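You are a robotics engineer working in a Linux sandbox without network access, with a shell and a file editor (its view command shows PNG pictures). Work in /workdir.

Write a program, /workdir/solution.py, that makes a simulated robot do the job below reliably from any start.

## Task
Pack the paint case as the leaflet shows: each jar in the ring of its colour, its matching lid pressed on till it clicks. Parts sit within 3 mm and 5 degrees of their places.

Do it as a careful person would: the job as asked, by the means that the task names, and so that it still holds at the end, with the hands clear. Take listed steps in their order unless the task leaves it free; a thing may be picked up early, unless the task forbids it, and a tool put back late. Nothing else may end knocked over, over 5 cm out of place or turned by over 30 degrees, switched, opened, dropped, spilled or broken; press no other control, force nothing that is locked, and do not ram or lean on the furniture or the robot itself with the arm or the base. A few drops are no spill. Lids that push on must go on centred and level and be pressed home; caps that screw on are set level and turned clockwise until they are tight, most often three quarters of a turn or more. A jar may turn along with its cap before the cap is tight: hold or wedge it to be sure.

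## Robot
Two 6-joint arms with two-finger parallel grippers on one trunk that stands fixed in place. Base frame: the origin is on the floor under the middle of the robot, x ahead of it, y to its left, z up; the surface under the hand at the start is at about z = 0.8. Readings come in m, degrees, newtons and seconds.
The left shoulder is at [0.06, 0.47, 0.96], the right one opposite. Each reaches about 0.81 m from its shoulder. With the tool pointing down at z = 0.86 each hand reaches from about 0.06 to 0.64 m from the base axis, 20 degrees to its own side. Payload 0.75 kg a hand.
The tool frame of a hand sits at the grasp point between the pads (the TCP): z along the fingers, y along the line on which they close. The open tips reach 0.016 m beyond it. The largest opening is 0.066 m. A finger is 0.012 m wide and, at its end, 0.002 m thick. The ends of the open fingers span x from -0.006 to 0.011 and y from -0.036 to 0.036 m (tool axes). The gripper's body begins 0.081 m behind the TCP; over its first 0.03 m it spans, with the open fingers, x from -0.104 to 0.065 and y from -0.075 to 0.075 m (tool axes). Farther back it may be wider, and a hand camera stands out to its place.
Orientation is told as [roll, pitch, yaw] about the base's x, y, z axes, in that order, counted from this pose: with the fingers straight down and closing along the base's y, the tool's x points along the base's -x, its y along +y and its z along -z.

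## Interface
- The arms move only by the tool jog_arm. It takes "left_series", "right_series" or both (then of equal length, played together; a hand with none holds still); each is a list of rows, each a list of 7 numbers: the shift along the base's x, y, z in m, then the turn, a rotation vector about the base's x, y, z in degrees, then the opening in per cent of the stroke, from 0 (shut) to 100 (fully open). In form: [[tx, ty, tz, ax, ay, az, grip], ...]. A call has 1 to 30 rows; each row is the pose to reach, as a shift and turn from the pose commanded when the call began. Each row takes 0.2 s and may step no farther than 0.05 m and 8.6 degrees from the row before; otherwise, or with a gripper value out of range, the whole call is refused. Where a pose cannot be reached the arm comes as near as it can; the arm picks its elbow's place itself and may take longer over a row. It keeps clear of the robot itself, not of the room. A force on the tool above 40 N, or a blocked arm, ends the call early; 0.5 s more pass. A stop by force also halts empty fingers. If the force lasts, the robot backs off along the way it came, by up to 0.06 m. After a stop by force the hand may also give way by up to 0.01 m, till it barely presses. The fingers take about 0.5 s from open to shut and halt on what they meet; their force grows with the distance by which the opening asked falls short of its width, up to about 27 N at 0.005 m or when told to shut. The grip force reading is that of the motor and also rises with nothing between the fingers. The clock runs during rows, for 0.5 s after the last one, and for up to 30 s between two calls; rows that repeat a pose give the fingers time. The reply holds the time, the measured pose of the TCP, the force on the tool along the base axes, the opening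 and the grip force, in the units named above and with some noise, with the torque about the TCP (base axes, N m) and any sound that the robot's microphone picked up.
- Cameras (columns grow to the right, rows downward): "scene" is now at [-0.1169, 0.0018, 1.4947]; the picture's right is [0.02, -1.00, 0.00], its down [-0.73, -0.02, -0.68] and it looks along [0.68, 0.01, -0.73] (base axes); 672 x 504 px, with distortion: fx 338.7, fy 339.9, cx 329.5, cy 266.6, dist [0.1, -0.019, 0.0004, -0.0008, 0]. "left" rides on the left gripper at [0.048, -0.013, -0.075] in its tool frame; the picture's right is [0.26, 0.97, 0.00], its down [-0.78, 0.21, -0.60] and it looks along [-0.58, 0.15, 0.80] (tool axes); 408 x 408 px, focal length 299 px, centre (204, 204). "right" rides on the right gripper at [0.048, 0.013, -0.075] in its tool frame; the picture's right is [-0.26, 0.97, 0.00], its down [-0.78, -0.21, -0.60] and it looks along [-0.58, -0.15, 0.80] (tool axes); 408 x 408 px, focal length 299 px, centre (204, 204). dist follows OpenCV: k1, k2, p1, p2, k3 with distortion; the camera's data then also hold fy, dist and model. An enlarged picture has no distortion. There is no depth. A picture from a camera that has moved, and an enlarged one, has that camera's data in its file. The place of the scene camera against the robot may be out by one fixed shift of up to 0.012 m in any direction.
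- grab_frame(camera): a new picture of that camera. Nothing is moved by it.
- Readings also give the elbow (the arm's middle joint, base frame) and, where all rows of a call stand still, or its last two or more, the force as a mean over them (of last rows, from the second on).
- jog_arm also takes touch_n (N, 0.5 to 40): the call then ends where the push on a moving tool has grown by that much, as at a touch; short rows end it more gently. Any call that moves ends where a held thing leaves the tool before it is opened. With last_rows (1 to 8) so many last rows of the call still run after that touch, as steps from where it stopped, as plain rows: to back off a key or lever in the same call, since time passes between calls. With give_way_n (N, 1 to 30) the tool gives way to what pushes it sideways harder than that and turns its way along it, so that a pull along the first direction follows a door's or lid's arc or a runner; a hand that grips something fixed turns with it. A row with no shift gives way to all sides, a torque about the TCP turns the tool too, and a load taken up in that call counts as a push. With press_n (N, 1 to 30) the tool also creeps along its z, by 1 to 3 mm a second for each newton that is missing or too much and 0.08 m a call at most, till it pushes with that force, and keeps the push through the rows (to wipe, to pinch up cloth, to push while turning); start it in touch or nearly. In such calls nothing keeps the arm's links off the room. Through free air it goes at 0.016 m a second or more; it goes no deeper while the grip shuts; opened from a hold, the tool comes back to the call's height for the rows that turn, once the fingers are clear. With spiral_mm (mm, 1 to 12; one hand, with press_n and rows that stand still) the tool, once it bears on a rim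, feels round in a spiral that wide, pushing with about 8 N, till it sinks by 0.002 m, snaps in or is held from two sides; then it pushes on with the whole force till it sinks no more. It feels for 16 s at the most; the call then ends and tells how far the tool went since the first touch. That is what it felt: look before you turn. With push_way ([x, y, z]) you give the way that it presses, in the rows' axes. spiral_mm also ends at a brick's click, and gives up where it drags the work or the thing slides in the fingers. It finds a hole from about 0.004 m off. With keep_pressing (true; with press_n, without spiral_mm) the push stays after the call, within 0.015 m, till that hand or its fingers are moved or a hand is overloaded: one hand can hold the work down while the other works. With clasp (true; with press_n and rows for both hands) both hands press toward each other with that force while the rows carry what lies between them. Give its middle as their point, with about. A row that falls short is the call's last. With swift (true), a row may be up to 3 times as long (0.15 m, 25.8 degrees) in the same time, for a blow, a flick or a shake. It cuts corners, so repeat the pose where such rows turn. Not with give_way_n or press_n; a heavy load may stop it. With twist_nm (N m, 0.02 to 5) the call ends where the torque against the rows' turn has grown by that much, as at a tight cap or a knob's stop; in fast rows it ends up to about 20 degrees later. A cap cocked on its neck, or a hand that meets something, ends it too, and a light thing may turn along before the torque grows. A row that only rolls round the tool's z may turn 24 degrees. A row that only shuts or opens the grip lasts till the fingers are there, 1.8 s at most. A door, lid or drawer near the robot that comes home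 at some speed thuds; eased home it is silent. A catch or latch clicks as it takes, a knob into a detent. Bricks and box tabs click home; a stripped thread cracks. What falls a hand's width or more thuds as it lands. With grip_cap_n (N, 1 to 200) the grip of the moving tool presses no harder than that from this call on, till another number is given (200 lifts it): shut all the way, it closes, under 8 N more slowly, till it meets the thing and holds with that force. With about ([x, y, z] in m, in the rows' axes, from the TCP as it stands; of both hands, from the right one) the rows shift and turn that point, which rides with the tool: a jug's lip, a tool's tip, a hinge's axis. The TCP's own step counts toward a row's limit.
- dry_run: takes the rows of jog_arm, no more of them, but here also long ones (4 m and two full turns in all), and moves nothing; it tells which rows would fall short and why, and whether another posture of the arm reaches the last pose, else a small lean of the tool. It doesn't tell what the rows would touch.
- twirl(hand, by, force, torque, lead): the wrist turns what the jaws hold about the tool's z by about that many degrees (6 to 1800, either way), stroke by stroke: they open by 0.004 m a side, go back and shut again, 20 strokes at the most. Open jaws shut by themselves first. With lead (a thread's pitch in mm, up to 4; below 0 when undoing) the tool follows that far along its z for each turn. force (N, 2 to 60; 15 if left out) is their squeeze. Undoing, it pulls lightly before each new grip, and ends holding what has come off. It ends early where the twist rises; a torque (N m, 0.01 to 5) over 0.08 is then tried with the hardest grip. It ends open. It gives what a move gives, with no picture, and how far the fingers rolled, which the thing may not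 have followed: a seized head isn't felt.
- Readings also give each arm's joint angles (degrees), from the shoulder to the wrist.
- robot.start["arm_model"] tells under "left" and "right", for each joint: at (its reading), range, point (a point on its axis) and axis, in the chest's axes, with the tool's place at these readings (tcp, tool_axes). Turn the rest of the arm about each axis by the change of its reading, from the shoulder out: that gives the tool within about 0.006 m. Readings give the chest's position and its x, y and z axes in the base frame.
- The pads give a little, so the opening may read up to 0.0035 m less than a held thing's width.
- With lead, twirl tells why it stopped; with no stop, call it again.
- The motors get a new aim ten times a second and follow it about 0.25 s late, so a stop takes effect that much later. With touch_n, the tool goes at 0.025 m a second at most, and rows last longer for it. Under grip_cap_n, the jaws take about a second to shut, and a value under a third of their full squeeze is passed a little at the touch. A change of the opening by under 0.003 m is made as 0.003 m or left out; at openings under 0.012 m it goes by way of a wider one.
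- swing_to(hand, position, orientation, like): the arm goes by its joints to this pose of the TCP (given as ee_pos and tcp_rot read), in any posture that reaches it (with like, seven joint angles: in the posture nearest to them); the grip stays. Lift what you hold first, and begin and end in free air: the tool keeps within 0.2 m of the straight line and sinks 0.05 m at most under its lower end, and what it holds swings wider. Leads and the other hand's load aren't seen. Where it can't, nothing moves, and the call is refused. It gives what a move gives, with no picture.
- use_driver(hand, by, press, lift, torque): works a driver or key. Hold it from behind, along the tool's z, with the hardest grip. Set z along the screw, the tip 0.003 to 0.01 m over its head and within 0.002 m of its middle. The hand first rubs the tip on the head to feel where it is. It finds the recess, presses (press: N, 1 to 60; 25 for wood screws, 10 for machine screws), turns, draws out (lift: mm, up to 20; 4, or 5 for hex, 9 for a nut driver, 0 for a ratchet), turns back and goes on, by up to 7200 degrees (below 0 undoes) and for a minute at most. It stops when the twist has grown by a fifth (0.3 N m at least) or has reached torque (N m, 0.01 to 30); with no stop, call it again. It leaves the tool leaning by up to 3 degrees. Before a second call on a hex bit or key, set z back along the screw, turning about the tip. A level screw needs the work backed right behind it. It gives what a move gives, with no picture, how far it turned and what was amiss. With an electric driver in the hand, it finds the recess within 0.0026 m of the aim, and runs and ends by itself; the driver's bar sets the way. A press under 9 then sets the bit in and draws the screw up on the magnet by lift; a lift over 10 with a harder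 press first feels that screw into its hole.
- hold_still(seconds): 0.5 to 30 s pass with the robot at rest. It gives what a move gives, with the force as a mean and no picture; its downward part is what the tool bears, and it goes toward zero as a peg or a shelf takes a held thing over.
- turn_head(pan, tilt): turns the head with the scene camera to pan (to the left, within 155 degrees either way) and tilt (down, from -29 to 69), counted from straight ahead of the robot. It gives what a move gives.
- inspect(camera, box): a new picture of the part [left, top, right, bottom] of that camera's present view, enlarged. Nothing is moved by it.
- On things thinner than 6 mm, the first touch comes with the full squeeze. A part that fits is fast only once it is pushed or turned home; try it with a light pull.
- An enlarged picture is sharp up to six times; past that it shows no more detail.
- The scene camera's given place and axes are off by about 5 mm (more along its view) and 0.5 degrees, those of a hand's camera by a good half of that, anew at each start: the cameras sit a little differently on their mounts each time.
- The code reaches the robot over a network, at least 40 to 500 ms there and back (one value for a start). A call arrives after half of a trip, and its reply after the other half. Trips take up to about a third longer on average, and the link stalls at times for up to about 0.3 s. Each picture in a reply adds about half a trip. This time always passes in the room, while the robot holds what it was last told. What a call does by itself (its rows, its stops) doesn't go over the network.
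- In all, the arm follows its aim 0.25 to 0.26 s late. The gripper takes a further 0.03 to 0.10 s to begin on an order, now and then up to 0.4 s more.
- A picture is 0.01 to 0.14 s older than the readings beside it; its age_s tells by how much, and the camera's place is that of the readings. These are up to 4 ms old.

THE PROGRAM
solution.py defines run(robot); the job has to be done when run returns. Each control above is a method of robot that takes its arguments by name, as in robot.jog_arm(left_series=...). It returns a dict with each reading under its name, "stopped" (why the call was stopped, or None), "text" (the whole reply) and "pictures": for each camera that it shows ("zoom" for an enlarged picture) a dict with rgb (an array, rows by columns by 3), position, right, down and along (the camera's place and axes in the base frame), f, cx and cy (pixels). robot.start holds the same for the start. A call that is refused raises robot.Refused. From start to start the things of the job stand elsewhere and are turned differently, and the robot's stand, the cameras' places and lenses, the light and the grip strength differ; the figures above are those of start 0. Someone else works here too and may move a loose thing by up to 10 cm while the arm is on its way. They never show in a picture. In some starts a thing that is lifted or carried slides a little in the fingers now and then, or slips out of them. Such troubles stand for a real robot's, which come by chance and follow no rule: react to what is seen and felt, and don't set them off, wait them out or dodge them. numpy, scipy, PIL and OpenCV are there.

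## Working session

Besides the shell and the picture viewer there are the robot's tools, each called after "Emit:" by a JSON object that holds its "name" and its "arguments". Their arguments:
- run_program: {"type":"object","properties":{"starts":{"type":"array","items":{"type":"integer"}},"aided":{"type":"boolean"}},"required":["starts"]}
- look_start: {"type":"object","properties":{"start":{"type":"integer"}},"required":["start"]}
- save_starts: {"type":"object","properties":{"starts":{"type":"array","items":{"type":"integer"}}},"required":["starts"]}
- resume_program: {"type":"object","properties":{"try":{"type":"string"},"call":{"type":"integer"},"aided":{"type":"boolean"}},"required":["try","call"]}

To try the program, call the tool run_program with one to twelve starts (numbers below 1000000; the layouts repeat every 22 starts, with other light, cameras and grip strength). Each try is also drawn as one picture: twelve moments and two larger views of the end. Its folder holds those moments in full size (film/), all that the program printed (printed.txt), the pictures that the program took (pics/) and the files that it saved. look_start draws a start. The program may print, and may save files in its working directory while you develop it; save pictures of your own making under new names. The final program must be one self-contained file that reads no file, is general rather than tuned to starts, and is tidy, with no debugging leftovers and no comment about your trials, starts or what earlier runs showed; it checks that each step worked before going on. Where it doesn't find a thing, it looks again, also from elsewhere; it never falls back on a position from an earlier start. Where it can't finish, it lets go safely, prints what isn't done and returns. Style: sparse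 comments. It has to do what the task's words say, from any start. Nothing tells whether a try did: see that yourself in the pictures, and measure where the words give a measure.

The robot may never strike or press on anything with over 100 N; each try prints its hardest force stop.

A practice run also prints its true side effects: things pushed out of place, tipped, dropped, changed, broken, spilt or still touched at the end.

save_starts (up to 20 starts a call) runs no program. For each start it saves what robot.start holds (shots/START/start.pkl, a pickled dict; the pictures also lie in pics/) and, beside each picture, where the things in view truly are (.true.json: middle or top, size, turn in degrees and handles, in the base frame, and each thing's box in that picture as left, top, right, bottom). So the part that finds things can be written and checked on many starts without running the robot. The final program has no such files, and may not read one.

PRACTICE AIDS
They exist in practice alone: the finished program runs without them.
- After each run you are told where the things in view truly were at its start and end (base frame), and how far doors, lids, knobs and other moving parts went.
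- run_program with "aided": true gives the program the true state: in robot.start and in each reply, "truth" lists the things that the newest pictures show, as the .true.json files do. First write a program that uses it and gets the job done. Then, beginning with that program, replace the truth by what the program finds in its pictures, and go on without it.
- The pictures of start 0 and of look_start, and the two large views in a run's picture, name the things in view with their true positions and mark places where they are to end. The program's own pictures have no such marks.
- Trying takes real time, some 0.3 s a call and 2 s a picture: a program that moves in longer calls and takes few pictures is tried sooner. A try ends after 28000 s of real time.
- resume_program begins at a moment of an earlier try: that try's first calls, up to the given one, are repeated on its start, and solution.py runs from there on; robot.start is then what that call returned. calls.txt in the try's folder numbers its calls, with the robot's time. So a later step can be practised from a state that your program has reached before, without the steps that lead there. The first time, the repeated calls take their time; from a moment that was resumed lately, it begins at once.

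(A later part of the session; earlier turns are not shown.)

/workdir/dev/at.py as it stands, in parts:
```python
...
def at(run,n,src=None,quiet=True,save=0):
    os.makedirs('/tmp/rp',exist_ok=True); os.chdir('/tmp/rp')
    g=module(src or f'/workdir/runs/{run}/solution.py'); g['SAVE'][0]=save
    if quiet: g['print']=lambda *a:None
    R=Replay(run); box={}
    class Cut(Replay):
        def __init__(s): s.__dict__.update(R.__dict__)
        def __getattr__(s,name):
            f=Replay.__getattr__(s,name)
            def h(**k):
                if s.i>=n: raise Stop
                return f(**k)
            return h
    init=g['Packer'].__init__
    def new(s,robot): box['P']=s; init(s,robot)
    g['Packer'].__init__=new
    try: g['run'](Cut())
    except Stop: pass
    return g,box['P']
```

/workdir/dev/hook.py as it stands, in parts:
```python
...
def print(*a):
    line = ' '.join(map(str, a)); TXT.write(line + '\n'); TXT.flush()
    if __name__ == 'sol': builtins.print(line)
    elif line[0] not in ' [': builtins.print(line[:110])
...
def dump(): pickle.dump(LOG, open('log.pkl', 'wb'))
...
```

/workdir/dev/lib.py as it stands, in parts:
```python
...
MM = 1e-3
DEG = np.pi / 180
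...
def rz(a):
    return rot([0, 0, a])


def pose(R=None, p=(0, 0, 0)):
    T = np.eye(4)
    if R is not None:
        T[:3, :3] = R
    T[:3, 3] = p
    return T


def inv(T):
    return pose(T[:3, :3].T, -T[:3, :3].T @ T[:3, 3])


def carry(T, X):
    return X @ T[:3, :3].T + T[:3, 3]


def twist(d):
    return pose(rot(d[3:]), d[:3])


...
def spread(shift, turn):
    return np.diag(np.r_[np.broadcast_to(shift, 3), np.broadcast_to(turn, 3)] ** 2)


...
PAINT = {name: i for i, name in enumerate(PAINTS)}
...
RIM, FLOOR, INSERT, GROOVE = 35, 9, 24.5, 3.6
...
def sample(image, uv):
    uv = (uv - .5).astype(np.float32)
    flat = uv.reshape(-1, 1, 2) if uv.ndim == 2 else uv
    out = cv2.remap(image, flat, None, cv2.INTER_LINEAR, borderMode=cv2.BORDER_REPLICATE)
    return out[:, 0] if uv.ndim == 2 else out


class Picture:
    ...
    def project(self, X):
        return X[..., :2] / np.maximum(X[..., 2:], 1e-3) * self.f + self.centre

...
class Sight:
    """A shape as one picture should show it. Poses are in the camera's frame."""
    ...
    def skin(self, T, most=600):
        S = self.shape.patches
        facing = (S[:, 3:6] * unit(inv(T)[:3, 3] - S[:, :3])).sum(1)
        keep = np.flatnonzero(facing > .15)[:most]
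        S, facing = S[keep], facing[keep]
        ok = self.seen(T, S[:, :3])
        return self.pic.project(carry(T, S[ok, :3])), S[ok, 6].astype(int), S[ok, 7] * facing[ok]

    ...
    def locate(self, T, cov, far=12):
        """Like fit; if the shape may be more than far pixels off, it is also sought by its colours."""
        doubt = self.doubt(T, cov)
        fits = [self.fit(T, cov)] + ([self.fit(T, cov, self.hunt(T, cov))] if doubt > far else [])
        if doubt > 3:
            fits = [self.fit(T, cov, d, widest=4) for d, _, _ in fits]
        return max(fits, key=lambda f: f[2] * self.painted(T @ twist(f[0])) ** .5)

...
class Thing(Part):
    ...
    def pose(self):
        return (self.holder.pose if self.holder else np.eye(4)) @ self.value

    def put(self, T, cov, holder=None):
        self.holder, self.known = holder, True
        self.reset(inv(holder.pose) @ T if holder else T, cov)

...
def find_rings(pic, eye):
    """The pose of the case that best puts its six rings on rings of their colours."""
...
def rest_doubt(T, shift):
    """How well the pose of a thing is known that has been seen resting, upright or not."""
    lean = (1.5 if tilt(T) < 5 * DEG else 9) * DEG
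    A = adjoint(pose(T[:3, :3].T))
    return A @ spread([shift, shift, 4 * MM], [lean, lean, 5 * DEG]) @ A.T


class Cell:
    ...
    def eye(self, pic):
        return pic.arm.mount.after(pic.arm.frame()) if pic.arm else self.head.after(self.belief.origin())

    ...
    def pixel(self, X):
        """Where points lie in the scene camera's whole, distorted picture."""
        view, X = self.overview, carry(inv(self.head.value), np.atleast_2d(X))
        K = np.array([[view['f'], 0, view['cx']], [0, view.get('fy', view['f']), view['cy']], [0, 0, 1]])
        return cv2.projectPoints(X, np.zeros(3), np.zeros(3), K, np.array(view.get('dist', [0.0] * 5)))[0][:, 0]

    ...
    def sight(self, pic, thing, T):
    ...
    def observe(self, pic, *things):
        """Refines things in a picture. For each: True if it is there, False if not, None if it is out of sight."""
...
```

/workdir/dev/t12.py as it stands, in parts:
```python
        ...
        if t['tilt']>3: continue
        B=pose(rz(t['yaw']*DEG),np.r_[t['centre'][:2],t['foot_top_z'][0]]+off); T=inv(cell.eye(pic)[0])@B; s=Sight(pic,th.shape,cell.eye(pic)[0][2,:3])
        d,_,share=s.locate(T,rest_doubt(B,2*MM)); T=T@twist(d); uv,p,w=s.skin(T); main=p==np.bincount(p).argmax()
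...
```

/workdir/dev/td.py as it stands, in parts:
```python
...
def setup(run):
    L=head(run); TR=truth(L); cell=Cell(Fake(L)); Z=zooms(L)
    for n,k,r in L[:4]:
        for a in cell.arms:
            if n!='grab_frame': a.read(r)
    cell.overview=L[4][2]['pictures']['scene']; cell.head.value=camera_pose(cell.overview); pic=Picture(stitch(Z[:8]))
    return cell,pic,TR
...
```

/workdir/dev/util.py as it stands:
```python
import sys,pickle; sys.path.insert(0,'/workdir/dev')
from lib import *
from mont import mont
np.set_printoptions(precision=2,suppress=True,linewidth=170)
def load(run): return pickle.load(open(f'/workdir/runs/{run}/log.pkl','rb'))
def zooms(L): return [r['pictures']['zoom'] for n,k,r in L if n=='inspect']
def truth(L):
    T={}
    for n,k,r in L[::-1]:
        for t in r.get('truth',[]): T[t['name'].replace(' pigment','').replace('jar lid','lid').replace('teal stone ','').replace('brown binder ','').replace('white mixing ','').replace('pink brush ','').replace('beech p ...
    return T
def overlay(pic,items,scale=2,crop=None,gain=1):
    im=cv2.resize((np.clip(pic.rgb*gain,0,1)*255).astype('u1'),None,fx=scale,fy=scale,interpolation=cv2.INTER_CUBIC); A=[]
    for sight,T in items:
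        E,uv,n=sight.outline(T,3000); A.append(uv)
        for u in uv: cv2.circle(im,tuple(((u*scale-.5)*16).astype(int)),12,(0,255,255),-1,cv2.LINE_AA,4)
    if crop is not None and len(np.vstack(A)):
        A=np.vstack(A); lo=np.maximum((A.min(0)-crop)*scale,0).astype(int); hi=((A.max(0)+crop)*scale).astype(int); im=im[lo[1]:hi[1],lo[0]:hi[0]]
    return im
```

Emit:
{"name": "run_program", "arguments": {"starts": [209,210,211,212,213,214,215,216,217,218,219,224], "aided": true}}

```text
start 209: the program ran to its end; ended at 45 s after 26 calls; force stops 0; side effects: none; picture: runs/020_start209/film.png
truly, at the start (base frame, m): beech paint case middle [0.444, 0.008, 0.817], turned -91.0 degrees; white pigment jar middle [0.457, 0.381, 0.831], turned -3.0 degrees; yellow pigment jar middle [0.562, 0.304, 0.831], turned -156.0 degrees; red pigment jar middle [0.607, 0.428, 0.818], turned 74.0 degrees; green pigment jar middle [0.571, 0.24, 0.831], turned 162.0 degrees; blue pigment jar middle [0.513, 0.459, 0.831], turned -127.0 degrees; black pigment jar middle [0.54, 0.384, 0.831], turned -90.0 degrees; pale divider middle [0.502, -0.265, 0.828], turned -87.0 degrees; dark divider middle [0.552, -0.263, 0.828], turned -87.0 degrees; teal stone muller middle [0.502, -0.384, 0.844], turned 104.0 degrees; brown binder bottle middle [0.441, -0.212, 0.851], turned -76.0 degrees; white mixing cup middle [0.404, -0.486, 0.822], turned 176.0 degrees; pink brush soap middle [0.388, -0.285, 0.837], turned -115.0 degrees; white jar lid middle [0.406, 0.503, 0.812], turned 35.0 degrees; yellow jar lid middle [0.36, 0.284, 0.812], turned 47.0 degrees; red jar lid middle [0.47, 0.24, 0.814], turned -90.0 degrees
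truly, at the end (base frame, m): beech paint case middle [0.444, 0.008, 0.817], turned -91.0 degrees; white pigment jar middle [0.457, 0.381, 0.831], turned -3.0 degrees; yellow pigment jar middle [0.562, 0.304, 0.831], turned -156.0 degrees; red pigment jar middle [0.607, 0.428, 0.818], turned 74.0 degrees; green pigment jar middle [0.571, 0.24, 0.831], turned 162.0 degrees; blue pigment jar middle [0.513, 0.459, 0.831], turned -127.0 degrees; black pigment jar middle [0.54, 0.384, 0.831], turned -90.0 degrees; pale divider middle [0.502, -0.265, 0.828], turned -87.0 degrees; dark divider middle [0.552, -0.263, 0.828], turned -87.0 degrees; teal stone muller middle [0.502, -0.384, 0.844], turned 104.0 degrees; brown binder bottle middle [0.441, -0.212, 0.851], turned -76.0 degrees; white mixing cup middle [0.404, -0.486, 0.822], turned 176.0 degrees; pink brush soap middle [0.388, -0.285, 0.837], turned -115.0 degrees; white jar lid middle [0.406, 0.503, 0.812], turned 35.0 degrees; yellow jar lid middle [0.36, 0.284, 0.812], turned 47.0 degrees; red jar lid middle [0.47, 0.24, 0.814], turned -90.0 degrees
END calls 26 t=35 clock=44

start 210: the program ran to its end; ended at 42 s after 26 calls; force stops 0; side effects: none; picture: runs/020_start210/film.png
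truly, at the start (base frame, m): beech paint case middle [0.396, -0.039, 0.817], turned -78.0 degrees; white pigment jar middle [0.375, 0.339, 0.831], turned -91.0 degrees; yellow pigment jar middle [0.444, 0.266, 0.831], turned -91.0 degrees; red pigment jar middle [0.455, 0.441, 0.831], turned 172.0 degrees; green pigment jar middle [0.46, 0.178, 0.831], turned 133.0 degrees; blue pigment jar middle [0.362, 0.431, 0.831], turned 67.0 degrees; black pigment jar middle [0.445, 0.338, 0.831], turned -91.0 degrees; pale divider middle [0.414, -0.326, 0.828], turned -88.0 degrees; dark divider middle [0.464, -0.324, 0.828], turned -88.0 degrees; teal stone muller middle [0.393, -0.48, 0.844], turned -33.0 degrees; brown binder bottle middle [0.333, -0.278, 0.851], turned -88.0 degrees; white mixing cup middle [0.316, -0.481, 0.836], turned 114.0 degrees; pink brush soap middle [0.312, -0.388, 0.837], turned 177.0 degrees; white jar lid middle [0.307, 0.413, 0.814], turned -91.0 degrees; yellow jar lid middle [0.265, 0.286, 0.812], turned -13.0 degrees; red jar lid middle [0.353, 0.213, 0.814], turned 16.0 degrees
truly, at the end (base frame, m): beech paint case middle [0.396, -0.039, 0.817], turned -78.0 degrees; white pigment jar middle [0.375, 0.339, 0.831], turned -91.0 degrees; yellow pigment jar middle [0.444, 0.266, 0.831], turned -91.0 degrees; red pigment jar middle [0.455, 0.441, 0.831], turned 172.0 degrees; green pigment jar middle [0.46, 0.178, 0.831], turned 133.0 degrees; blue pigment jar middle [0.362, 0.431, 0.831], turned 67.0 degrees; black pigment jar middle [0.445, 0.338, 0.831], turned -91.0 degrees; pale divider middle [0.414, -0.326, 0.828], turned -88.0 degrees; dark divider middle [0.464, -0.324, 0.828], turned -88.0 degrees; teal stone muller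 middle [0.393, -0.48, 0.844], turned -33.0 degrees; brown binder bottle middle [0.333, -0.278, 0.851], turned -88.0 degrees; white mixing cup middle [0.316, -0.481, 0.836], turned 114.0 degrees; pink brush soap middle [0.312, -0.388, 0.837], turned 177.0 degrees; white jar lid middle [0.307, 0.413, 0.814], turned -91.0 degrees; yellow jar lid middle [0.265, 0.286, 0.812], turned -13.0 degrees; red jar lid middle [0.353, 0.213, 0.814], turned 16.0 degrees
END calls 26 t=36 clock=42

start 211: the program ran to its end; ended at 37 s after 26 calls; force stops 0; side effects: none; picture: runs/020_start211/film.png
truly, at the start (base frame, m): beech paint case middle [0.456, -0.048, 0.817], turned -88.0 degrees; white pigment jar middle [0.466, 0.356, 0.831], turned -112.0 degrees; yellow pigment jar middle [0.618, 0.3, 0.818], turned -86.0 degrees; red pigment jar middle [0.537, 0.437, 0.831], turned 33.0 degrees; green pigment jar middle [0.606, 0.198, 0.818], turned -92.0 degrees; blue pigment jar middle [0.462, 0.434, 0.831], turned -2.0 degrees; black pigment jar middle [0.531, 0.351, 0.831], turned -79.0 degrees; pale divider middle [0.5, -0.325, 0.828], turned -90.0 degrees; dark divider middle [0.55, -0.325, 0.828], turned -90.0 degrees; teal stone muller middle [0.533, -0.5, 0.841], turned -141.0 degrees; brown binder bottle middle [0.398, -0.348, 0.851], turned -134.0 degrees; white mixing cup middle [0.351, -0.464, 0.832], turned -126.0 degrees; pink brush soap middle [0.351, -0.279, 0.834], turned 103.0 degrees; white jar lid middle [0.391, 0.449, 0.813], turned 133.0 degrees; yellow jar lid middle [0.39, 0.28, 0.814], turned -173.0 degrees; red jar lid middle [0.47, 0.19, 0.814], turned -90.0 degrees
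truly, at the end (base frame, m): beech paint case middle [0.456, -0.048, 0.817], turned -88.0 degrees; white pigment jar middle [0.466, 0.356, 0.831], turned -112.0 degrees; yellow pigment jar middle [0.618, 0.3, 0.818], turned -86.0 degrees; red pigment jar middle [0.537, 0.437, 0.831], turned 33.0 degrees; green pigment jar middle [0.606, 0.198, 0.818], turned -92.0 degrees; blue pigment jar middle [0.462, 0.434, 0.831], turned -2.0 degrees; black pigment jar middle [0.531, 0.351, 0.831], turned -79.0 degrees; pale divider middle [0.5, -0.325, 0.828], turned -90.0 degrees; dark divider middle [0.55, -0.325, 0.828], turned -90.0 degrees; teal stone muller middle [0.533, -0.5, 0.841], turned -141.0 degrees; brown binder bottle middle [0.398, -0.348, 0.851], turned -134.0 degrees; white mixing cup middle [0.351, -0.464, 0.832], turned -126.0 degrees; pink brush soap middle [0.351, -0.279, 0.834], turned 103.0 degrees; white jar lid middle [0.391, 0.449, 0.813], turned 133.0 degrees; yellow jar lid middle [0.39, 0.28, 0.814], turned -173.0 degrees; red jar lid middle [0.47, 0.19, 0.814], turned -90.0 degrees
END calls 26 t=34 clock=37

start 212: the program ran to its end; ended at 42 s after 26 calls; force stops 0; side effects: none; picture: runs/020_start212/film.png
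truly, at the start (base frame, m): beech paint case middle [0.369, -0.138, 0.817], turned -92.0 degrees; white pigment jar middle [0.398, 0.234, 0.831], turned -95.0 degrees; yellow pigment jar middle [0.461, 0.157, 0.831], turned -95.0 degrees; red pigment jar middle [0.475, 0.316, 0.831], turned 171.0 degrees; green pigment jar middle [0.459, 0.068, 0.831], turned -144.0 degrees; blue pigment jar middle [0.404, 0.306, 0.831], turned -95.0 degrees; black pigment jar middle [0.461, 0.255, 0.831], turned -77.0 degrees; pale divider middle [0.407, -0.434, 0.828], turned -93.0 degrees; dark divider middle [0.457, -0.436, 0.828], turned -93.0 degrees; teal stone muller middle [0.458, -0.58, 0.844], turned -145.0 degrees; brown binder bottle middle [0.349, -0.398, 0.851], turned 61.0 degrees; white mixing cup middle [0.384, -0.541, 0.836], turned 59.0 degrees; pink brush soap middle [0.295, -0.498, 0.837], turned 152.0 degrees; white jar lid middle [0.334, 0.312, 0.814], turned -95.0 degrees; yellow jar lid middle [0.322, 0.169, 0.814], turned -95.0 degrees; red jar lid middle [0.39, 0.104, 0.814], turned -98.0 degrees
truly, at the end (base frame, m): beech paint case middle [0.369, -0.138, 0.817], turned -92.0 degrees; white pigment jar middle [0.398, 0.234, 0.831], turned -95.0 degrees; yellow pigment jar middle [0.461, 0.157, 0.831], turned -95.0 degrees; red pigment jar middle [0.475, 0.316, 0.831], turned 171.0 degrees; green pigment jar middle [0.459, 0.068, 0.831], turned -144.0 degrees; blue pigment jar middle [0.404, 0.306, 0.831], turned -95.0 degrees; black pigment jar middle [0.461, 0.255, 0.831], turned -77.0 degrees; pale divider middle [0.407, -0.434, 0.828], turned -93.0 degrees; dark divider middle [0.457, -0.436, 0.828], turned -93.0 degrees; teal stone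 muller middle [0.458, -0.58, 0.844], turned -145.0 degrees; brown binder bottle middle [0.349, -0.398, 0.851], turned 61.0 degrees; white mixing cup middle [0.384, -0.541, 0.836], turned 59.0 degrees; pink brush soap middle [0.295, -0.498, 0.837], turned 152.0 degrees; white jar lid middle [0.334, 0.312, 0.814], turned -95.0 degrees; yellow jar lid middle [0.322, 0.169, 0.814], turned -95.0 degrees; red jar lid middle [0.39, 0.104, 0.814], turned -98.0 degrees
END calls 26 t=39 clock=42

start 213: the program ran to its end; ended at 43 s after 26 calls; force stops 0; side effects: none; picture: runs/020_start213/film.png
truly, at the start (base frame, m): beech paint case middle [0.53, 0.06, 0.817], turned -90.0 degrees; white pigment jar middle [0.52, 0.434, 0.831], turned -90.0 degrees; yellow pigment jar middle [0.59, 0.362, 0.831], turned -90.0 degrees; red pigment jar middle [0.611, 0.52, 0.831], turned 60.0 degrees; green pigment jar middle [0.59, 0.29, 0.831], turned -90.0 degrees; blue pigment jar middle [0.503, 0.527, 0.831], turned 89.0 degrees; black pigment jar middle [0.572, 0.421, 0.831], turned -79.0 degrees; pale divider middle [0.555, -0.224, 0.828], turned -89.0 degrees; dark divider middle [0.605, -0.223, 0.828], turned -89.0 degrees; teal stone muller middle [0.536, -0.402, 0.84], turned -6.0 degrees; brown binder bottle middle [0.44, -0.14, 0.851], turned 10.0 degrees; white mixing cup middle [0.458, -0.373, 0.836], turned 89.0 degrees; pink brush soap middle [0.452, -0.253, 0.837], turned 118.0 degrees; white jar lid middle [0.45, 0.506, 0.814], turned -90.0 degrees; yellow jar lid middle [0.422, 0.36, 0.814], turned 57.0 degrees; red jar lid middle [0.521, 0.26, 0.814], turned 1.0 degrees
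truly, at the end (base frame, m): beech paint case middle [0.53, 0.06, 0.817], turned -90.0 degrees; white pigment jar middle [0.52, 0.434, 0.831], turned -90.0 degrees; yellow pigment jar middle [0.59, 0.362, 0.831], turned -90.0 degrees; red pigment jar middle [0.611, 0.52, 0.831], turned 60.0 degrees; green pigment jar middle [0.59, 0.29, 0.831], turned -90.0 degrees; blue pigment jar middle [0.503, 0.527, 0.831], turned 89.0 degrees; black pigment jar middle [0.572, 0.421, 0.831], turned -79.0 degrees; pale divider middle [0.555, -0.224, 0.828], turned -89.0 degrees; dark divider middle [0.605, -0.223, 0.828], turned -89.0 degrees; teal stone muller middle [0.536, -0.402, 0.84], turned -6.0 degrees; brown binder bottle middle [0.44, -0.14, 0.851], turned 10.0 degrees; white mixing cup middle [0.458, -0.373, 0.836], turned 89.0 degrees; pink brush soap middle [0.452, -0.253, 0.837], turned 118.0 degrees; white jar lid middle [0.45, 0.506, 0.814], turned -90.0 degrees; yellow jar lid middle [0.422, 0.36, 0.814], turned 57.0 degrees; red jar lid middle [0.521, 0.26, 0.814], turned 1.0 degrees
END calls 26 t=36 clock=43

start 214: the program ran to its end; ended at 40 s after 26 calls; force stops 0; side effects: none; picture: runs/020_start214/film.png
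truly, at the start (base frame, m): beech paint case middle [0.342, -0.077, 0.817], turned -91.0 degrees; white pigment jar middle [0.387, 0.311, 0.831], turned 149.0 degrees; yellow pigment jar middle [0.46, 0.231, 0.831], turned -79.0 degrees; red pigment jar middle [0.504, 0.384, 0.827], turned -49.0 degrees; green pigment jar middle [0.43, 0.149, 0.831], turned -94.0 degrees; blue pigment jar middle [0.39, 0.388, 0.831], turned 52.0 degrees; black pigment jar middle [0.44, 0.293, 0.831], turned -94.0 degrees; pale divider middle [0.4, -0.375, 0.828], turned -90.0 degrees; dark divider middle [0.45, -0.375, 0.828], turned -90.0 degrees; teal stone muller middle [0.462, -0.493, 0.844], turned 55.0 degrees; brown binder bottle middle [0.383, -0.52, 0.851], turned -82.0 degrees; white mixing cup middle [0.249, -0.337, 0.832], turned -70.0 degrees; pink brush soap middle [0.268, -0.456, 0.837], turned -24.0 degrees; white jar lid middle [0.268, 0.373, 0.813], turned -10.0 degrees; yellow jar lid middle [0.277, 0.245, 0.814], turned -105.0 degrees; red jar lid middle [0.36, 0.154, 0.814], turned -94.0 degrees
truly, at the end (base frame, m): beech paint case middle [0.342, -0.077, 0.817], turned -91.0 degrees; white pigment jar middle [0.387, 0.311, 0.831], turned 149.0 degrees; yellow pigment jar middle [0.46, 0.231, 0.831], turned -79.0 degrees; red pigment jar middle [0.504, 0.384, 0.827], turned -49.0 degrees; green pigment jar middle [0.43, 0.149, 0.831], turned -94.0 degrees; blue pigment jar middle [0.39, 0.388, 0.831], turned 52.0 degrees; black pigment jar middle [0.44, 0.293, 0.831], turned -94.0 degrees; pale divider middle [0.4, -0.375, 0.828], turned -90.0 degrees; dark divider middle [0.45, -0.375, 0.828], turned -90.0 degrees; teal stone muller middle [0.462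, -0.493, 0.844], turned 55.0 degrees; brown binder bottle middle [0.383, -0.52, 0.851], turned -82.0 degrees; white mixing cup middle [0.249, -0.337, 0.832], turned -70.0 degrees; pink brush soap middle [0.268, -0.456, 0.837], turned -24.0 degrees; white jar lid middle [0.268, 0.373, 0.813], turned -10.0 degrees; yellow jar lid middle [0.277, 0.245, 0.814], turned -105.0 degrees; red jar lid middle [0.36, 0.154, 0.814], turned -94.0 degrees
END calls 26 t=35 clock=40

start 215: the program ran to its end; ended at 39 s after 26 calls; force stops 0; side effects: none; picture: runs/020_start215/film.png
truly, at the start (base frame, m): beech paint case middle [0.407, 0.055, 0.817], turned -89.0 degrees; white pigment jar middle [0.369, 0.458, 0.831], turned 115.0 degrees; yellow pigment jar middle [0.441, 0.368, 0.831], turned -93.0 degrees; red pigment jar middle [0.456, 0.531, 0.831], turned -179.0 degrees; green pigment jar middle [0.504, 0.272, 0.818], turned -95.0 degrees; blue pigment jar middle [0.387, 0.531, 0.831], turned -166.0 degrees; black pigment jar middle [0.429, 0.434, 0.831], turned 58.0 degrees; pale divider middle [0.408, -0.227, 0.828], turned -97.0 degrees; dark divider middle [0.457, -0.233, 0.828], turned -97.0 degrees; teal stone muller middle [0.436, -0.391, 0.844], turned 6.0 degrees; brown binder bottle middle [0.369, -0.154, 0.851], turned 113.0 degrees; white mixing cup middle [0.331, -0.361, 0.836], turned -36.0 degrees; pink brush soap middle [0.343, -0.26, 0.837], turned 115.0 degrees; white jar lid middle [0.289, 0.519, 0.814], turned -35.0 degrees; yellow jar lid middle [0.262, 0.37, 0.813], turned 131.0 degrees; red jar lid middle [0.381, 0.27, 0.814], turned -15.0 degrees
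truly, at the end (base frame, m): beech paint case middle [0.407, 0.055, 0.817], turned -89.0 degrees; white pigment jar middle [0.369, 0.458, 0.831], turned 115.0 degrees; yellow pigment jar middle [0.441, 0.368, 0.831], turned -93.0 degrees; red pigment jar middle [0.456, 0.531, 0.831], turned -179.0 degrees; green pigment jar middle [0.504, 0.272, 0.818], turned -95.0 degrees; blue pigment jar middle [0.387, 0.531, 0.831], turned -166.0 degrees; black pigment jar middle [0.429, 0.434, 0.831], turned 58.0 degrees; pale divider middle [0.408, -0.227, 0.828], turned -97.0 degrees; dark divider middle [0.457, -0.233, 0.828], turned -97.0 degrees; teal stone muller middle [0.436, -0.391, 0.844], turned 6.0 degrees; brown binder bottle middle [0.369, -0.154, 0.851], turned 113.0 degrees; white mixing cup middle [0.331, -0.361, 0.836], turned -36.0 degrees; pink brush soap middle [0.343, -0.26, 0.837], turned 115.0 degrees; white jar lid middle [0.289, 0.519, 0.814], turned -35.0 degrees; yellow jar lid middle [0.262, 0.37, 0.813], turned 131.0 degrees; red jar lid middle [0.381, 0.27, 0.814], turned -15.0 degrees
END calls 26 t=33 clock=39

start 216: the program ran to its end; ended at 45 s after 26 calls; force stops 0; side effects: none; picture: runs/020_start216/film.png
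truly, at the start (base frame, m): beech paint case middle [0.378, -0.009, 0.817], turned -81.0 degrees; white pigment jar middle [0.37, 0.384, 0.831], turned -90.0 degrees; yellow pigment jar middle [0.44, 0.312, 0.831], turned -90.0 degrees; red pigment jar middle [0.44, 0.456, 0.831], turned -90.0 degrees; green pigment jar middle [0.455, 0.238, 0.831], turned 154.0 degrees; blue pigment jar middle [0.37, 0.456, 0.831], turned -90.0 degrees; black pigment jar middle [0.457, 0.375, 0.831], turned -173.0 degrees; pale divider middle [0.416, -0.297, 0.828], turned -94.0 degrees; dark divider middle [0.466, -0.3, 0.828], turned -94.0 degrees; teal stone muller middle [0.388, -0.425, 0.844], turned -80.0 degrees; brown binder bottle middle [0.363, -0.226, 0.851], turned -18.0 degrees; white mixing cup middle [0.293, -0.376, 0.836], turned -167.0 degrees; pink brush soap middle [0.27, -0.299, 0.834], turned 169.0 degrees; white jar lid middle [0.308, 0.463, 0.814], turned -125.0 degrees; yellow jar lid middle [0.256, 0.312, 0.811], turned 157.0 degrees; red jar lid middle [0.378, 0.2, 0.814], turned -97.0 degrees
truly, at the end (base frame, m): beech paint case middle [0.378, -0.009, 0.817], turned -81.0 degrees; white pigment jar middle [0.37, 0.384, 0.831], turned -90.0 degrees; yellow pigment jar middle [0.44, 0.312, 0.831], turned -90.0 degrees; red pigment jar middle [0.44, 0.456, 0.831], turned -90.0 degrees; green pigment jar middle [0.455, 0.238, 0.831], turned 154.0 degrees; blue pigment jar middle [0.37, 0.456, 0.831], turned -90.0 degrees; black pigment jar middle [0.457, 0.375, 0.831], turned -173.0 degrees; pale divider middle [0.416, -0.297, 0.828], turned -94.0 degrees; dark divider middle [0.466, -0.3, 0.828], turned -94.0 degrees; teal stone muller middle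 [0.388, -0.425, 0.844], turned -80.0 degrees; brown binder bottle middle [0.363, -0.226, 0.851], turned -18.0 degrees; white mixing cup middle [0.293, -0.376, 0.836], turned -167.0 degrees; pink brush soap middle [0.27, -0.299, 0.834], turned 169.0 degrees; white jar lid middle [0.308, 0.463, 0.814], turned -125.0 degrees; yellow jar lid middle [0.256, 0.312, 0.811], turned 157.0 degrees; red jar lid middle [0.378, 0.2, 0.814], turned -97.0 degrees
END calls 26 t=38 clock=45

start 217: the program ran to its end; ended at 44 s after 26 calls; force stops 0; side effects: none; picture: runs/020_start217/film.png
truly, at the start (base frame, m): beech paint case middle [0.533, -0.096, 0.817], turned -89.0 degrees; white pigment jar middle [0.47, 0.284, 0.831], turned -90.0 degrees; yellow pigment jar middle [0.54, 0.212, 0.831], turned -90.0 degrees; red pigment jar middle [0.557, 0.379, 0.831], turned -116.0 degrees; green pigment jar middle [0.546, 0.108, 0.831], turned 119.0 degrees; blue pigment jar middle [0.47, 0.356, 0.831], turned -90.0 degrees; black pigment jar middle [0.611, 0.322, 0.818], turned 94.0 degrees; pale divider middle [0.506, -0.376, 0.828], turned -84.0 degrees; dark divider middle [0.556, -0.371, 0.828], turned -84.0 degrees; teal stone muller middle [0.511, -0.488, 0.844], turned -118.0 degrees; brown binder bottle middle [0.408, -0.317, 0.851], turned -26.0 degrees; white mixing cup middle [0.423, -0.528, 0.836], turned -102.0 degrees; pink brush soap middle [0.415, -0.407, 0.837], turned 21.0 degrees; white jar lid middle [0.397, 0.378, 0.814], turned -85.0 degrees; yellow jar lid middle [0.363, 0.201, 0.813], turned -73.0 degrees; red jar lid middle [0.47, 0.14, 0.814], turned -90.0 degrees
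truly, at the end (base frame, m): beech paint case middle [0.533, -0.096, 0.817], turned -89.0 degrees; white pigment jar middle [0.47, 0.284, 0.831], turned -90.0 degrees; yellow pigment jar middle [0.54, 0.212, 0.831], turned -90.0 degrees; red pigment jar middle [0.557, 0.379, 0.831], turned -116.0 degrees; green pigment jar middle [0.546, 0.108, 0.831], turned 119.0 degrees; blue pigment jar middle [0.47, 0.356, 0.831], turned -90.0 degrees; black pigment jar middle [0.611, 0.322, 0.818], turned 94.0 degrees; pale divider middle [0.506, -0.376, 0.828], turned -84.0 degrees; dark divider middle [0.556, -0.371, 0.828], turned -84.0 degrees; teal stone muller middle [0.511, -0.488, 0.844], turned -118.0 degrees; brown binder bottle middle [0.408, -0.317, 0.851], turned -26.0 degrees; white mixing cup middle [0.423, -0.528, 0.836], turned -102.0 degrees; pink brush soap middle [0.415, -0.407, 0.837], turned 21.0 degrees; white jar lid middle [0.397, 0.378, 0.814], turned -85.0 degrees; yellow jar lid middle [0.363, 0.201, 0.813], turned -73.0 degrees; red jar lid middle [0.47, 0.14, 0.814], turned -90.0 degrees
END calls 26 t=37 clock=44

start 218: the program ran to its end; ended at 54 s after 26 calls; force stops 0; side effects: none; picture: runs/020_start218/film.png
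truly, at the start (base frame, m): beech paint case middle [0.35, -0.101, 0.817], turned -89.0 degrees; white pigment jar middle [0.374, 0.295, 0.831], turned -86.0 degrees; yellow pigment jar middle [0.45, 0.229, 0.831], turned -86.0 degrees; red pigment jar middle [0.461, 0.382, 0.831], turned -174.0 degrees; green pigment jar middle [0.472, 0.128, 0.831], turned 91.0 degrees; blue pigment jar middle [0.384, 0.381, 0.831], turned 18.0 degrees; black pigment jar middle [0.471, 0.289, 0.831], turned 133.0 degrees; pale divider middle [0.419, -0.393, 0.828], turned -91.0 degrees; dark divider middle [0.469, -0.395, 0.828], turned -91.0 degrees; teal stone muller middle [0.287, -0.443, 0.844], turned -106.0 degrees; brown binder bottle middle [0.309, -0.31, 0.851], turned 40.0 degrees; white mixing cup middle [0.286, -0.533, 0.836], turned 3.0 degrees; pink brush soap middle [0.371, -0.443, 0.837], turned -172.0 degrees; white jar lid middle [0.299, 0.362, 0.814], turned -86.0 degrees; yellow jar lid middle [0.302, 0.195, 0.814], turned -76.0 degrees; red jar lid middle [0.386, 0.152, 0.814], turned -86.0 degrees
truly, at the end (base frame, m): beech paint case middle [0.35, -0.101, 0.817], turned -89.0 degrees; white pigment jar middle [0.374, 0.295, 0.831], turned -86.0 degrees; yellow pigment jar middle [0.45, 0.229, 0.831], turned -86.0 degrees; red pigment jar middle [0.461, 0.382, 0.831], turned -174.0 degrees; green pigment jar middle [0.472, 0.128, 0.831], turned 91.0 degrees; blue pigment jar middle [0.384, 0.381, 0.831], turned 18.0 degrees; black pigment jar middle [0.471, 0.289, 0.831], turned 133.0 degrees; pale divider middle [0.419, -0.393, 0.828], turned -91.0 degrees; dark divider middle [0.469, -0.395, 0.828], turned -91.0 degrees; teal stone muller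 middle [0.287, -0.443, 0.844], turned -106.0 degrees; brown binder bottle middle [0.309, -0.31, 0.851], turned 40.0 degrees; white mixing cup middle [0.286, -0.533, 0.836], turned 3.0 degrees; pink brush soap middle [0.371, -0.443, 0.837], turned -172.0 degrees; white jar lid middle [0.299, 0.362, 0.814], turned -86.0 degrees; yellow jar lid middle [0.302, 0.195, 0.814], turned -76.0 degrees; red jar lid middle [0.386, 0.152, 0.814], turned -86.0 degrees
END calls 26 t=43 clock=54

start 219: the program ran to its end; ended at 48 s after 26 calls; force stops 0; side effects: none; picture: runs/020_start219/film.png
truly, at the start (base frame, m): beech paint case middle [0.396, 0.06, 0.817], turned -89.0 degrees; white pigment jar middle [0.366, 0.313, 0.831], turned -95.0 degrees; yellow pigment jar middle [0.439, 0.36, 0.831], turned -25.0 degrees; red pigment jar middle [0.455, 0.495, 0.831], turned -44.0 degrees; green pigment jar middle [0.42, 0.288, 0.831], turned -86.0 degrees; blue pigment jar middle [0.393, 0.53, 0.831], turned 77.0 degrees; black pigment jar middle [0.444, 0.416, 0.831], turned -176.0 degrees; pale divider middle [0.392, -0.241, 0.828], turned -88.0 degrees; dark divider middle [0.442, -0.24, 0.828], turned -88.0 degrees; teal stone muller middle [0.391, -0.367, 0.844], turned 86.0 degrees; brown binder bottle middle [0.328, -0.213, 0.851], turned -31.0 degrees; white mixing cup middle [0.315, -0.364, 0.836], turned -88.0 degrees; pink brush soap middle [0.248, -0.348, 0.834], turned -87.0 degrees; white jar lid middle [0.327, 0.554, 0.812], turned 100.0 degrees; yellow jar lid middle [0.299, 0.366, 0.814], turned -102.0 degrees; red jar lid middle [0.356, 0.257, 0.814], turned -89.0 degrees
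truly, at the end (base frame, m): beech paint case middle [0.396, 0.06, 0.817], turned -89.0 degrees; white pigment jar middle [0.366, 0.313, 0.831], turned -95.0 degrees; yellow pigment jar middle [0.439, 0.36, 0.831], turned -25.0 degrees; red pigment jar middle [0.455, 0.495, 0.831], turned -44.0 degrees; green pigment jar middle [0.42, 0.288, 0.831], turned -86.0 degrees; blue pigment jar middle [0.393, 0.53, 0.831], turned 77.0 degrees; black pigment jar middle [0.444, 0.416, 0.831], turned -176.0 degrees; pale divider middle [0.392, -0.241, 0.828], turned -88.0 degrees; dark divider middle [0.442, -0.24, 0.828], turned -88.0 degrees; teal stone muller middle [0.391, -0.367, 0.844], turned 86.0 degrees; brown binder bottle middle [0.328, -0.213, 0.851], turned -31.0 degrees; white mixing cup middle [0.315, -0.364, 0.836], turned -88.0 degrees; pink brush soap middle [0.248, -0.348, 0.834], turned -87.0 degrees; white jar lid middle [0.327, 0.554, 0.812], turned 100.0 degrees; yellow jar lid middle [0.299, 0.366, 0.814], turned -102.0 degrees; red jar lid middle [0.356, 0.257, 0.814], turned -89.0 degrees
END calls 26 t=38 clock=48

start 224: the program ran to its end; ended at 44 s after 26 calls; force stops 0; side effects: none; picture: runs/020_start224/film.png
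truly, at the start (base frame, m): beech paint case middle [0.516, -0.08, 0.817], turned -90.0 degrees; white pigment jar middle [0.535, 0.335, 0.831], turned -92.0 degrees; yellow pigment jar middle [0.603, 0.261, 0.831], turned -92.0 degrees; red pigment jar middle [0.607, 0.405, 0.831], turned -92.0 degrees; green pigment jar middle [0.629, 0.19, 0.831], turned 133.0 degrees; blue pigment jar middle [0.537, 0.407, 0.831], turned -92.0 degrees; black pigment jar middle [0.633, 0.325, 0.831], turned -22.0 degrees; pale divider middle [0.569, -0.356, 0.828], turned -90.0 degrees; dark divider middle [0.619, -0.356, 0.828], turned -90.0 degrees; teal stone muller middle [0.45, -0.405, 0.844], turned 137.0 degrees; brown binder bottle middle [0.489, -0.307, 0.851], turned -90.0 degrees; white mixing cup middle [0.4, -0.52, 0.828], turned -103.0 degrees; pink brush soap middle [0.525, -0.39, 0.837], turned -148.0 degrees; white jar lid middle [0.43, 0.406, 0.813], turned 166.0 degrees; yellow jar lid middle [0.463, 0.265, 0.814], turned -92.0 degrees; red jar lid middle [0.531, 0.191, 0.814], turned -92.0 degrees
truly, at the end (base frame, m): beech paint case middle [0.516, -0.08, 0.817], turned -90.0 degrees; white pigment jar middle [0.535, 0.335, 0.831], turned -92.0 degrees; yellow pigment jar middle [0.603, 0.261, 0.831], turned -92.0 degrees; red pigment jar middle [0.607, 0.405, 0.831], turned -92.0 degrees; green pigment jar middle [0.629, 0.19, 0.831], turned 133.0 degrees; blue pigment jar middle [0.537, 0.407, 0.831], turned -92.0 degrees; black pigment jar middle [0.633, 0.325, 0.831], turned -22.0 degrees; pale divider middle [0.569, -0.356, 0.828], turned -90.0 degrees; dark divider middle [0.619, -0.356, 0.828], turned -90.0 degrees; teal stone muller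 middle [0.45, -0.405, 0.844], turned 137.0 degrees; brown binder bottle middle [0.489, -0.307, 0.851], turned -90.0 degrees; white mixing cup middle [0.4, -0.52, 0.828], turned -103.0 degrees; pink brush soap middle [0.525, -0.39, 0.837], turned -148.0 degrees; white jar lid middle [0.43, 0.406, 0.813], turned 166.0 degrees; yellow jar lid middle [0.463, 0.265, 0.814], turned -92.0 degrees; red jar lid middle [0.531, 0.191, 0.814], turned -92.0 degrees
END calls 26 t=39 clock=44
```

```bash
cd /workdir/dev && cat > t14.py <<'E'
from td import *
import glob
runs=[os.path.basename(r) for p in ('009_*','018_*','019_*','020_*') for r in sorted(glob.glob('/workdir/runs/'+p))]
D={}
for run in runs:
    cell,pic,TR=setup(run)
    cell.case.put(find_rings(pic, cell.eye(pic)[0]), spread([8 * MM, 8 * MM, .3 * MM], [.001, .001, .03])); ok=cell.observe(pic,cell.case)
    off=cell.case.pose[:3,3]-[*TR['case']['centre'][:2],.8]; eye=cell.eye(pic)[0]
    T=inv(eye)@cell.case.pose; s=Sight(pic,cell.case.shape,eye[2,:3]); uv,p,w=s.skin(T,9999); d={}
    for k in set(p): d['ring '+list(PAINT)[k]]=sample(pic.rgb,uv[p==k])
    P=np.array([(u,0,INSERT) for u in range(-145,20,3)])*MM; d['insert']=sample(pic.rgb,pic.project(carry(T,P)))
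    P=np.array([(u,v,FLOOR) for u in range(45,140,6) for v in range(-30,50,8)])*MM; d['floor']=sample(pic.rgb,pic.project(carry(T,P)))
    for n,t in TR.items():
        if n=='case' or t['tilt']>3: continue
        th=cell.things[n]; B=pose(rz(t['yaw']*DEG),np.r_[t['centre'][:2],t['foot_top_z'][0]]+off); th.put(B,rest_doubt(B,2*MM))
    for n,t in TR.items():
        th=cell.things[n]
        if n=='case' or not th.known: continue
        T=inv(eye)@th.pose; s=cell.sight(pic,th,T); dd,_,share=s.locate(T,rest_doubt(th.pose,2*MM)); T=T@twist(dd); uv,p,w=s.skin(T)
        for k in set(p): d[n+'/'+list(PAINT)[k]]=(sample(pic.rgb,uv[p==k]),w[p==k])
    D[run]=d
    c=cell.pixel(cell.case.pose[:3,3]); u=pic.project(carry(inv(eye),cell.case.pose[:3,3])).astype(int)
    d['thumb']=cv2.resize((pic.rgb[max(u[1]-150,0):u[1]+130,u[0]-500:u[0]+700]*255).clip(0,255).astype('u1'),(520,122),interpolation=cv2.INTER_AREA)
    print(run,ok,np.median(d['insert'],0),np.median(d['floor'],0),np.median(d['ring white'],0),np.median(d['ring yellow'],0),np.median(d['ring red'],0),flush=True)
pickle.dump(D,open('colours.pkl','wb'))
th=[d['thumb'] for d in D.values()]; th+=[0*th[0]]*(-len(th)%3)
cv2.imwrite('/tmp/b.jpg',np.vstack([np.hstack(th[i:i+3]) for i in range(0,len(th),3)])[...,::-1])
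E
python3 t14.py
```

```text
009_start110 [True] [0.56 0.55 0.49] [0.63 0.45 0.27] [0.81 0.81 0.79] [0.79 0.66 0.25] [0.64 0.24 0.2 ]
009_start111 [True] [0.66 0.63 0.59] [0.75 0.54 0.35] [0.9 0.9 0.9] [0.9  0.77 0.3 ] [0.76 0.28 0.25]
009_start112 [True] [0.61 0.59 0.55] [0.69 0.5  0.33] [0.85 0.85 0.85] [0.87 0.72 0.27] [0.72 0.26 0.23]
009_start113 [True] [0.53 0.53 0.47] [0.6  0.43 0.26] [0.76 0.78 0.77] [0.74 0.63 0.24] [0.61 0.23 0.2 ]
009_start114 [True] [0.68 0.65 0.58] [0.76 0.54 0.32] [0.91 0.9  0.89] [0.96 0.77 0.28] [0.77 0.29 0.25]
009_start115 [True] [0.57 0.55 0.47] [0.63 0.45 0.26] [0.81 0.83 0.77] [0.79 0.67 0.24] [0.65 0.24 0.2 ]
009_start116 [True] [0.42 0.41 0.39] [0.47 0.34 0.22] [0.64 0.65 0.65] [0.62 0.5  0.17] [0.49 0.17 0.16]
009_start117 [True] [0.57 0.56 0.49] [0.64 0.46 0.27] [0.83 0.85 0.81] [0.81 0.68 0.24] [0.66 0.24 0.21]
009_start118 [True] [0.55 0.58 0.57] [0.62 0.48 0.33] [0.82 0.86 0.86] [0.8  0.7  0.26] [0.64 0.25 0.24]
009_start119 [True] [0.61 0.61 0.58] [0.68 0.51 0.34] [0.84 0.84 0.85] [0.83 0.73 0.32] [0.7  0.26 0.24]
009_start120 [True] [0.6  0.59 0.53] [0.67 0.49 0.3 ] [0.81 0.83 0.83] [0.81 0.72 0.31] [0.7  0.26 0.22]
018_start8 [True] [0.67 0.66 0.61] [0.75 0.54 0.35] [0.98 0.98 0.97] [0.96 0.79 0.3 ] [0.77 0.29 0.26]
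018_start9 [True] [0.7  0.72 0.7 ] [0.78 0.6  0.42] [1. 1. 1.] [0.99 0.87 0.35] [0.81 0.32 0.3 ]
019_start0 [True] [0.72 0.65 0.55] [0.81 0.55 0.32] [1.   0.96 0.89] [0.99 0.78 0.29] [0.83 0.29 0.23]
019_start1 [True] [0.59 0.56 0.51] [0.65 0.47 0.29] [0.87 0.86 0.84] [0.85 0.68 0.24] [0.67 0.24 0.21]
019_start4 [True] [0.81 0.84 0.83] [0.88 0.68 0.47] [1. 1. 1.] [0.99 0.98 0.53] [0.88 0.39 0.38]
019_start7 [True] [0.68 0.64 0.56] [0.76 0.54 0.32] [0.93 0.92 0.9 ] [0.91 0.77 0.32] [0.76 0.29 0.24]
020_start209 [True] [0.67 0.63 0.56] [0.75 0.53 0.32] [0.89 0.89 0.88] [0.89 0.76 0.32] [0.76 0.28 0.24]
020_start210 [True] [0.74 0.68 0.63] [0.81 0.56 0.36] [1.   0.99 0.99] [0.99 0.82 0.34] [0.84 0.3  0.27]
020_start211 [True] [0.72 0.83 0.82] [0.79 0.68 0.47] [0.95 1.   1.  ] [0.95 0.99 0.49] [0.81 0.37 0.36]
020_start212 [True] [0.86 0.83 0.74] [0.95 0.68 0.42] [1. 1. 1.] [1.23 0.99 0.35] [0.98 0.37 0.31]
020_start213 [True] [0.69 0.68 0.63] [0.76 0.57 0.36] [0.92 0.93 0.92] [0.91 0.82 0.38] [0.76 0.31 0.28]
020_start214 [True] [0.7  0.67 0.6 ] [0.78 0.56 0.36] [0.99 0.97 0.95] [0.97 0.81 0.32] [0.81 0.29 0.25]
020_start215 [True] [0.69 0.69 0.65] [0.77 0.58 0.37] [1.   1.   0.99] [0.98 0.83 0.35] [0.76 0.32 0.29]
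020_start216 [True] [0.71 0.67 0.57] [0.81 0.58 0.34] [1.   0.99 0.94] [0.99 0.8  0.29] [0.81 0.3  0.24]
020_start217 [True] [0.86 0.81 0.72] [0.96 0.68 0.4 ] [1.   1.   0.99] [1.04 0.97 0.43] [0.95 0.37 0.32]
020_start218 [True] [0.75 0.74 0.63] [0.83 0.63 0.37] [0.94 0.98 0.98] [0.94 0.88 0.41] [0.84 0.33 0.27]
020_start219 [True] [0.55 0.51 0.44] [0.62 0.42 0.25] [0.85 0.82 0.77] [0.82 0.62 0.19] [0.64 0.21 0.18]
020_start224 [True] [0.73 0.71 0.63] [0.81 0.59 0.36] [0.97 0.98 0.97] [0.96 0.85 0.39] [0.8  0.33 0.29]
```

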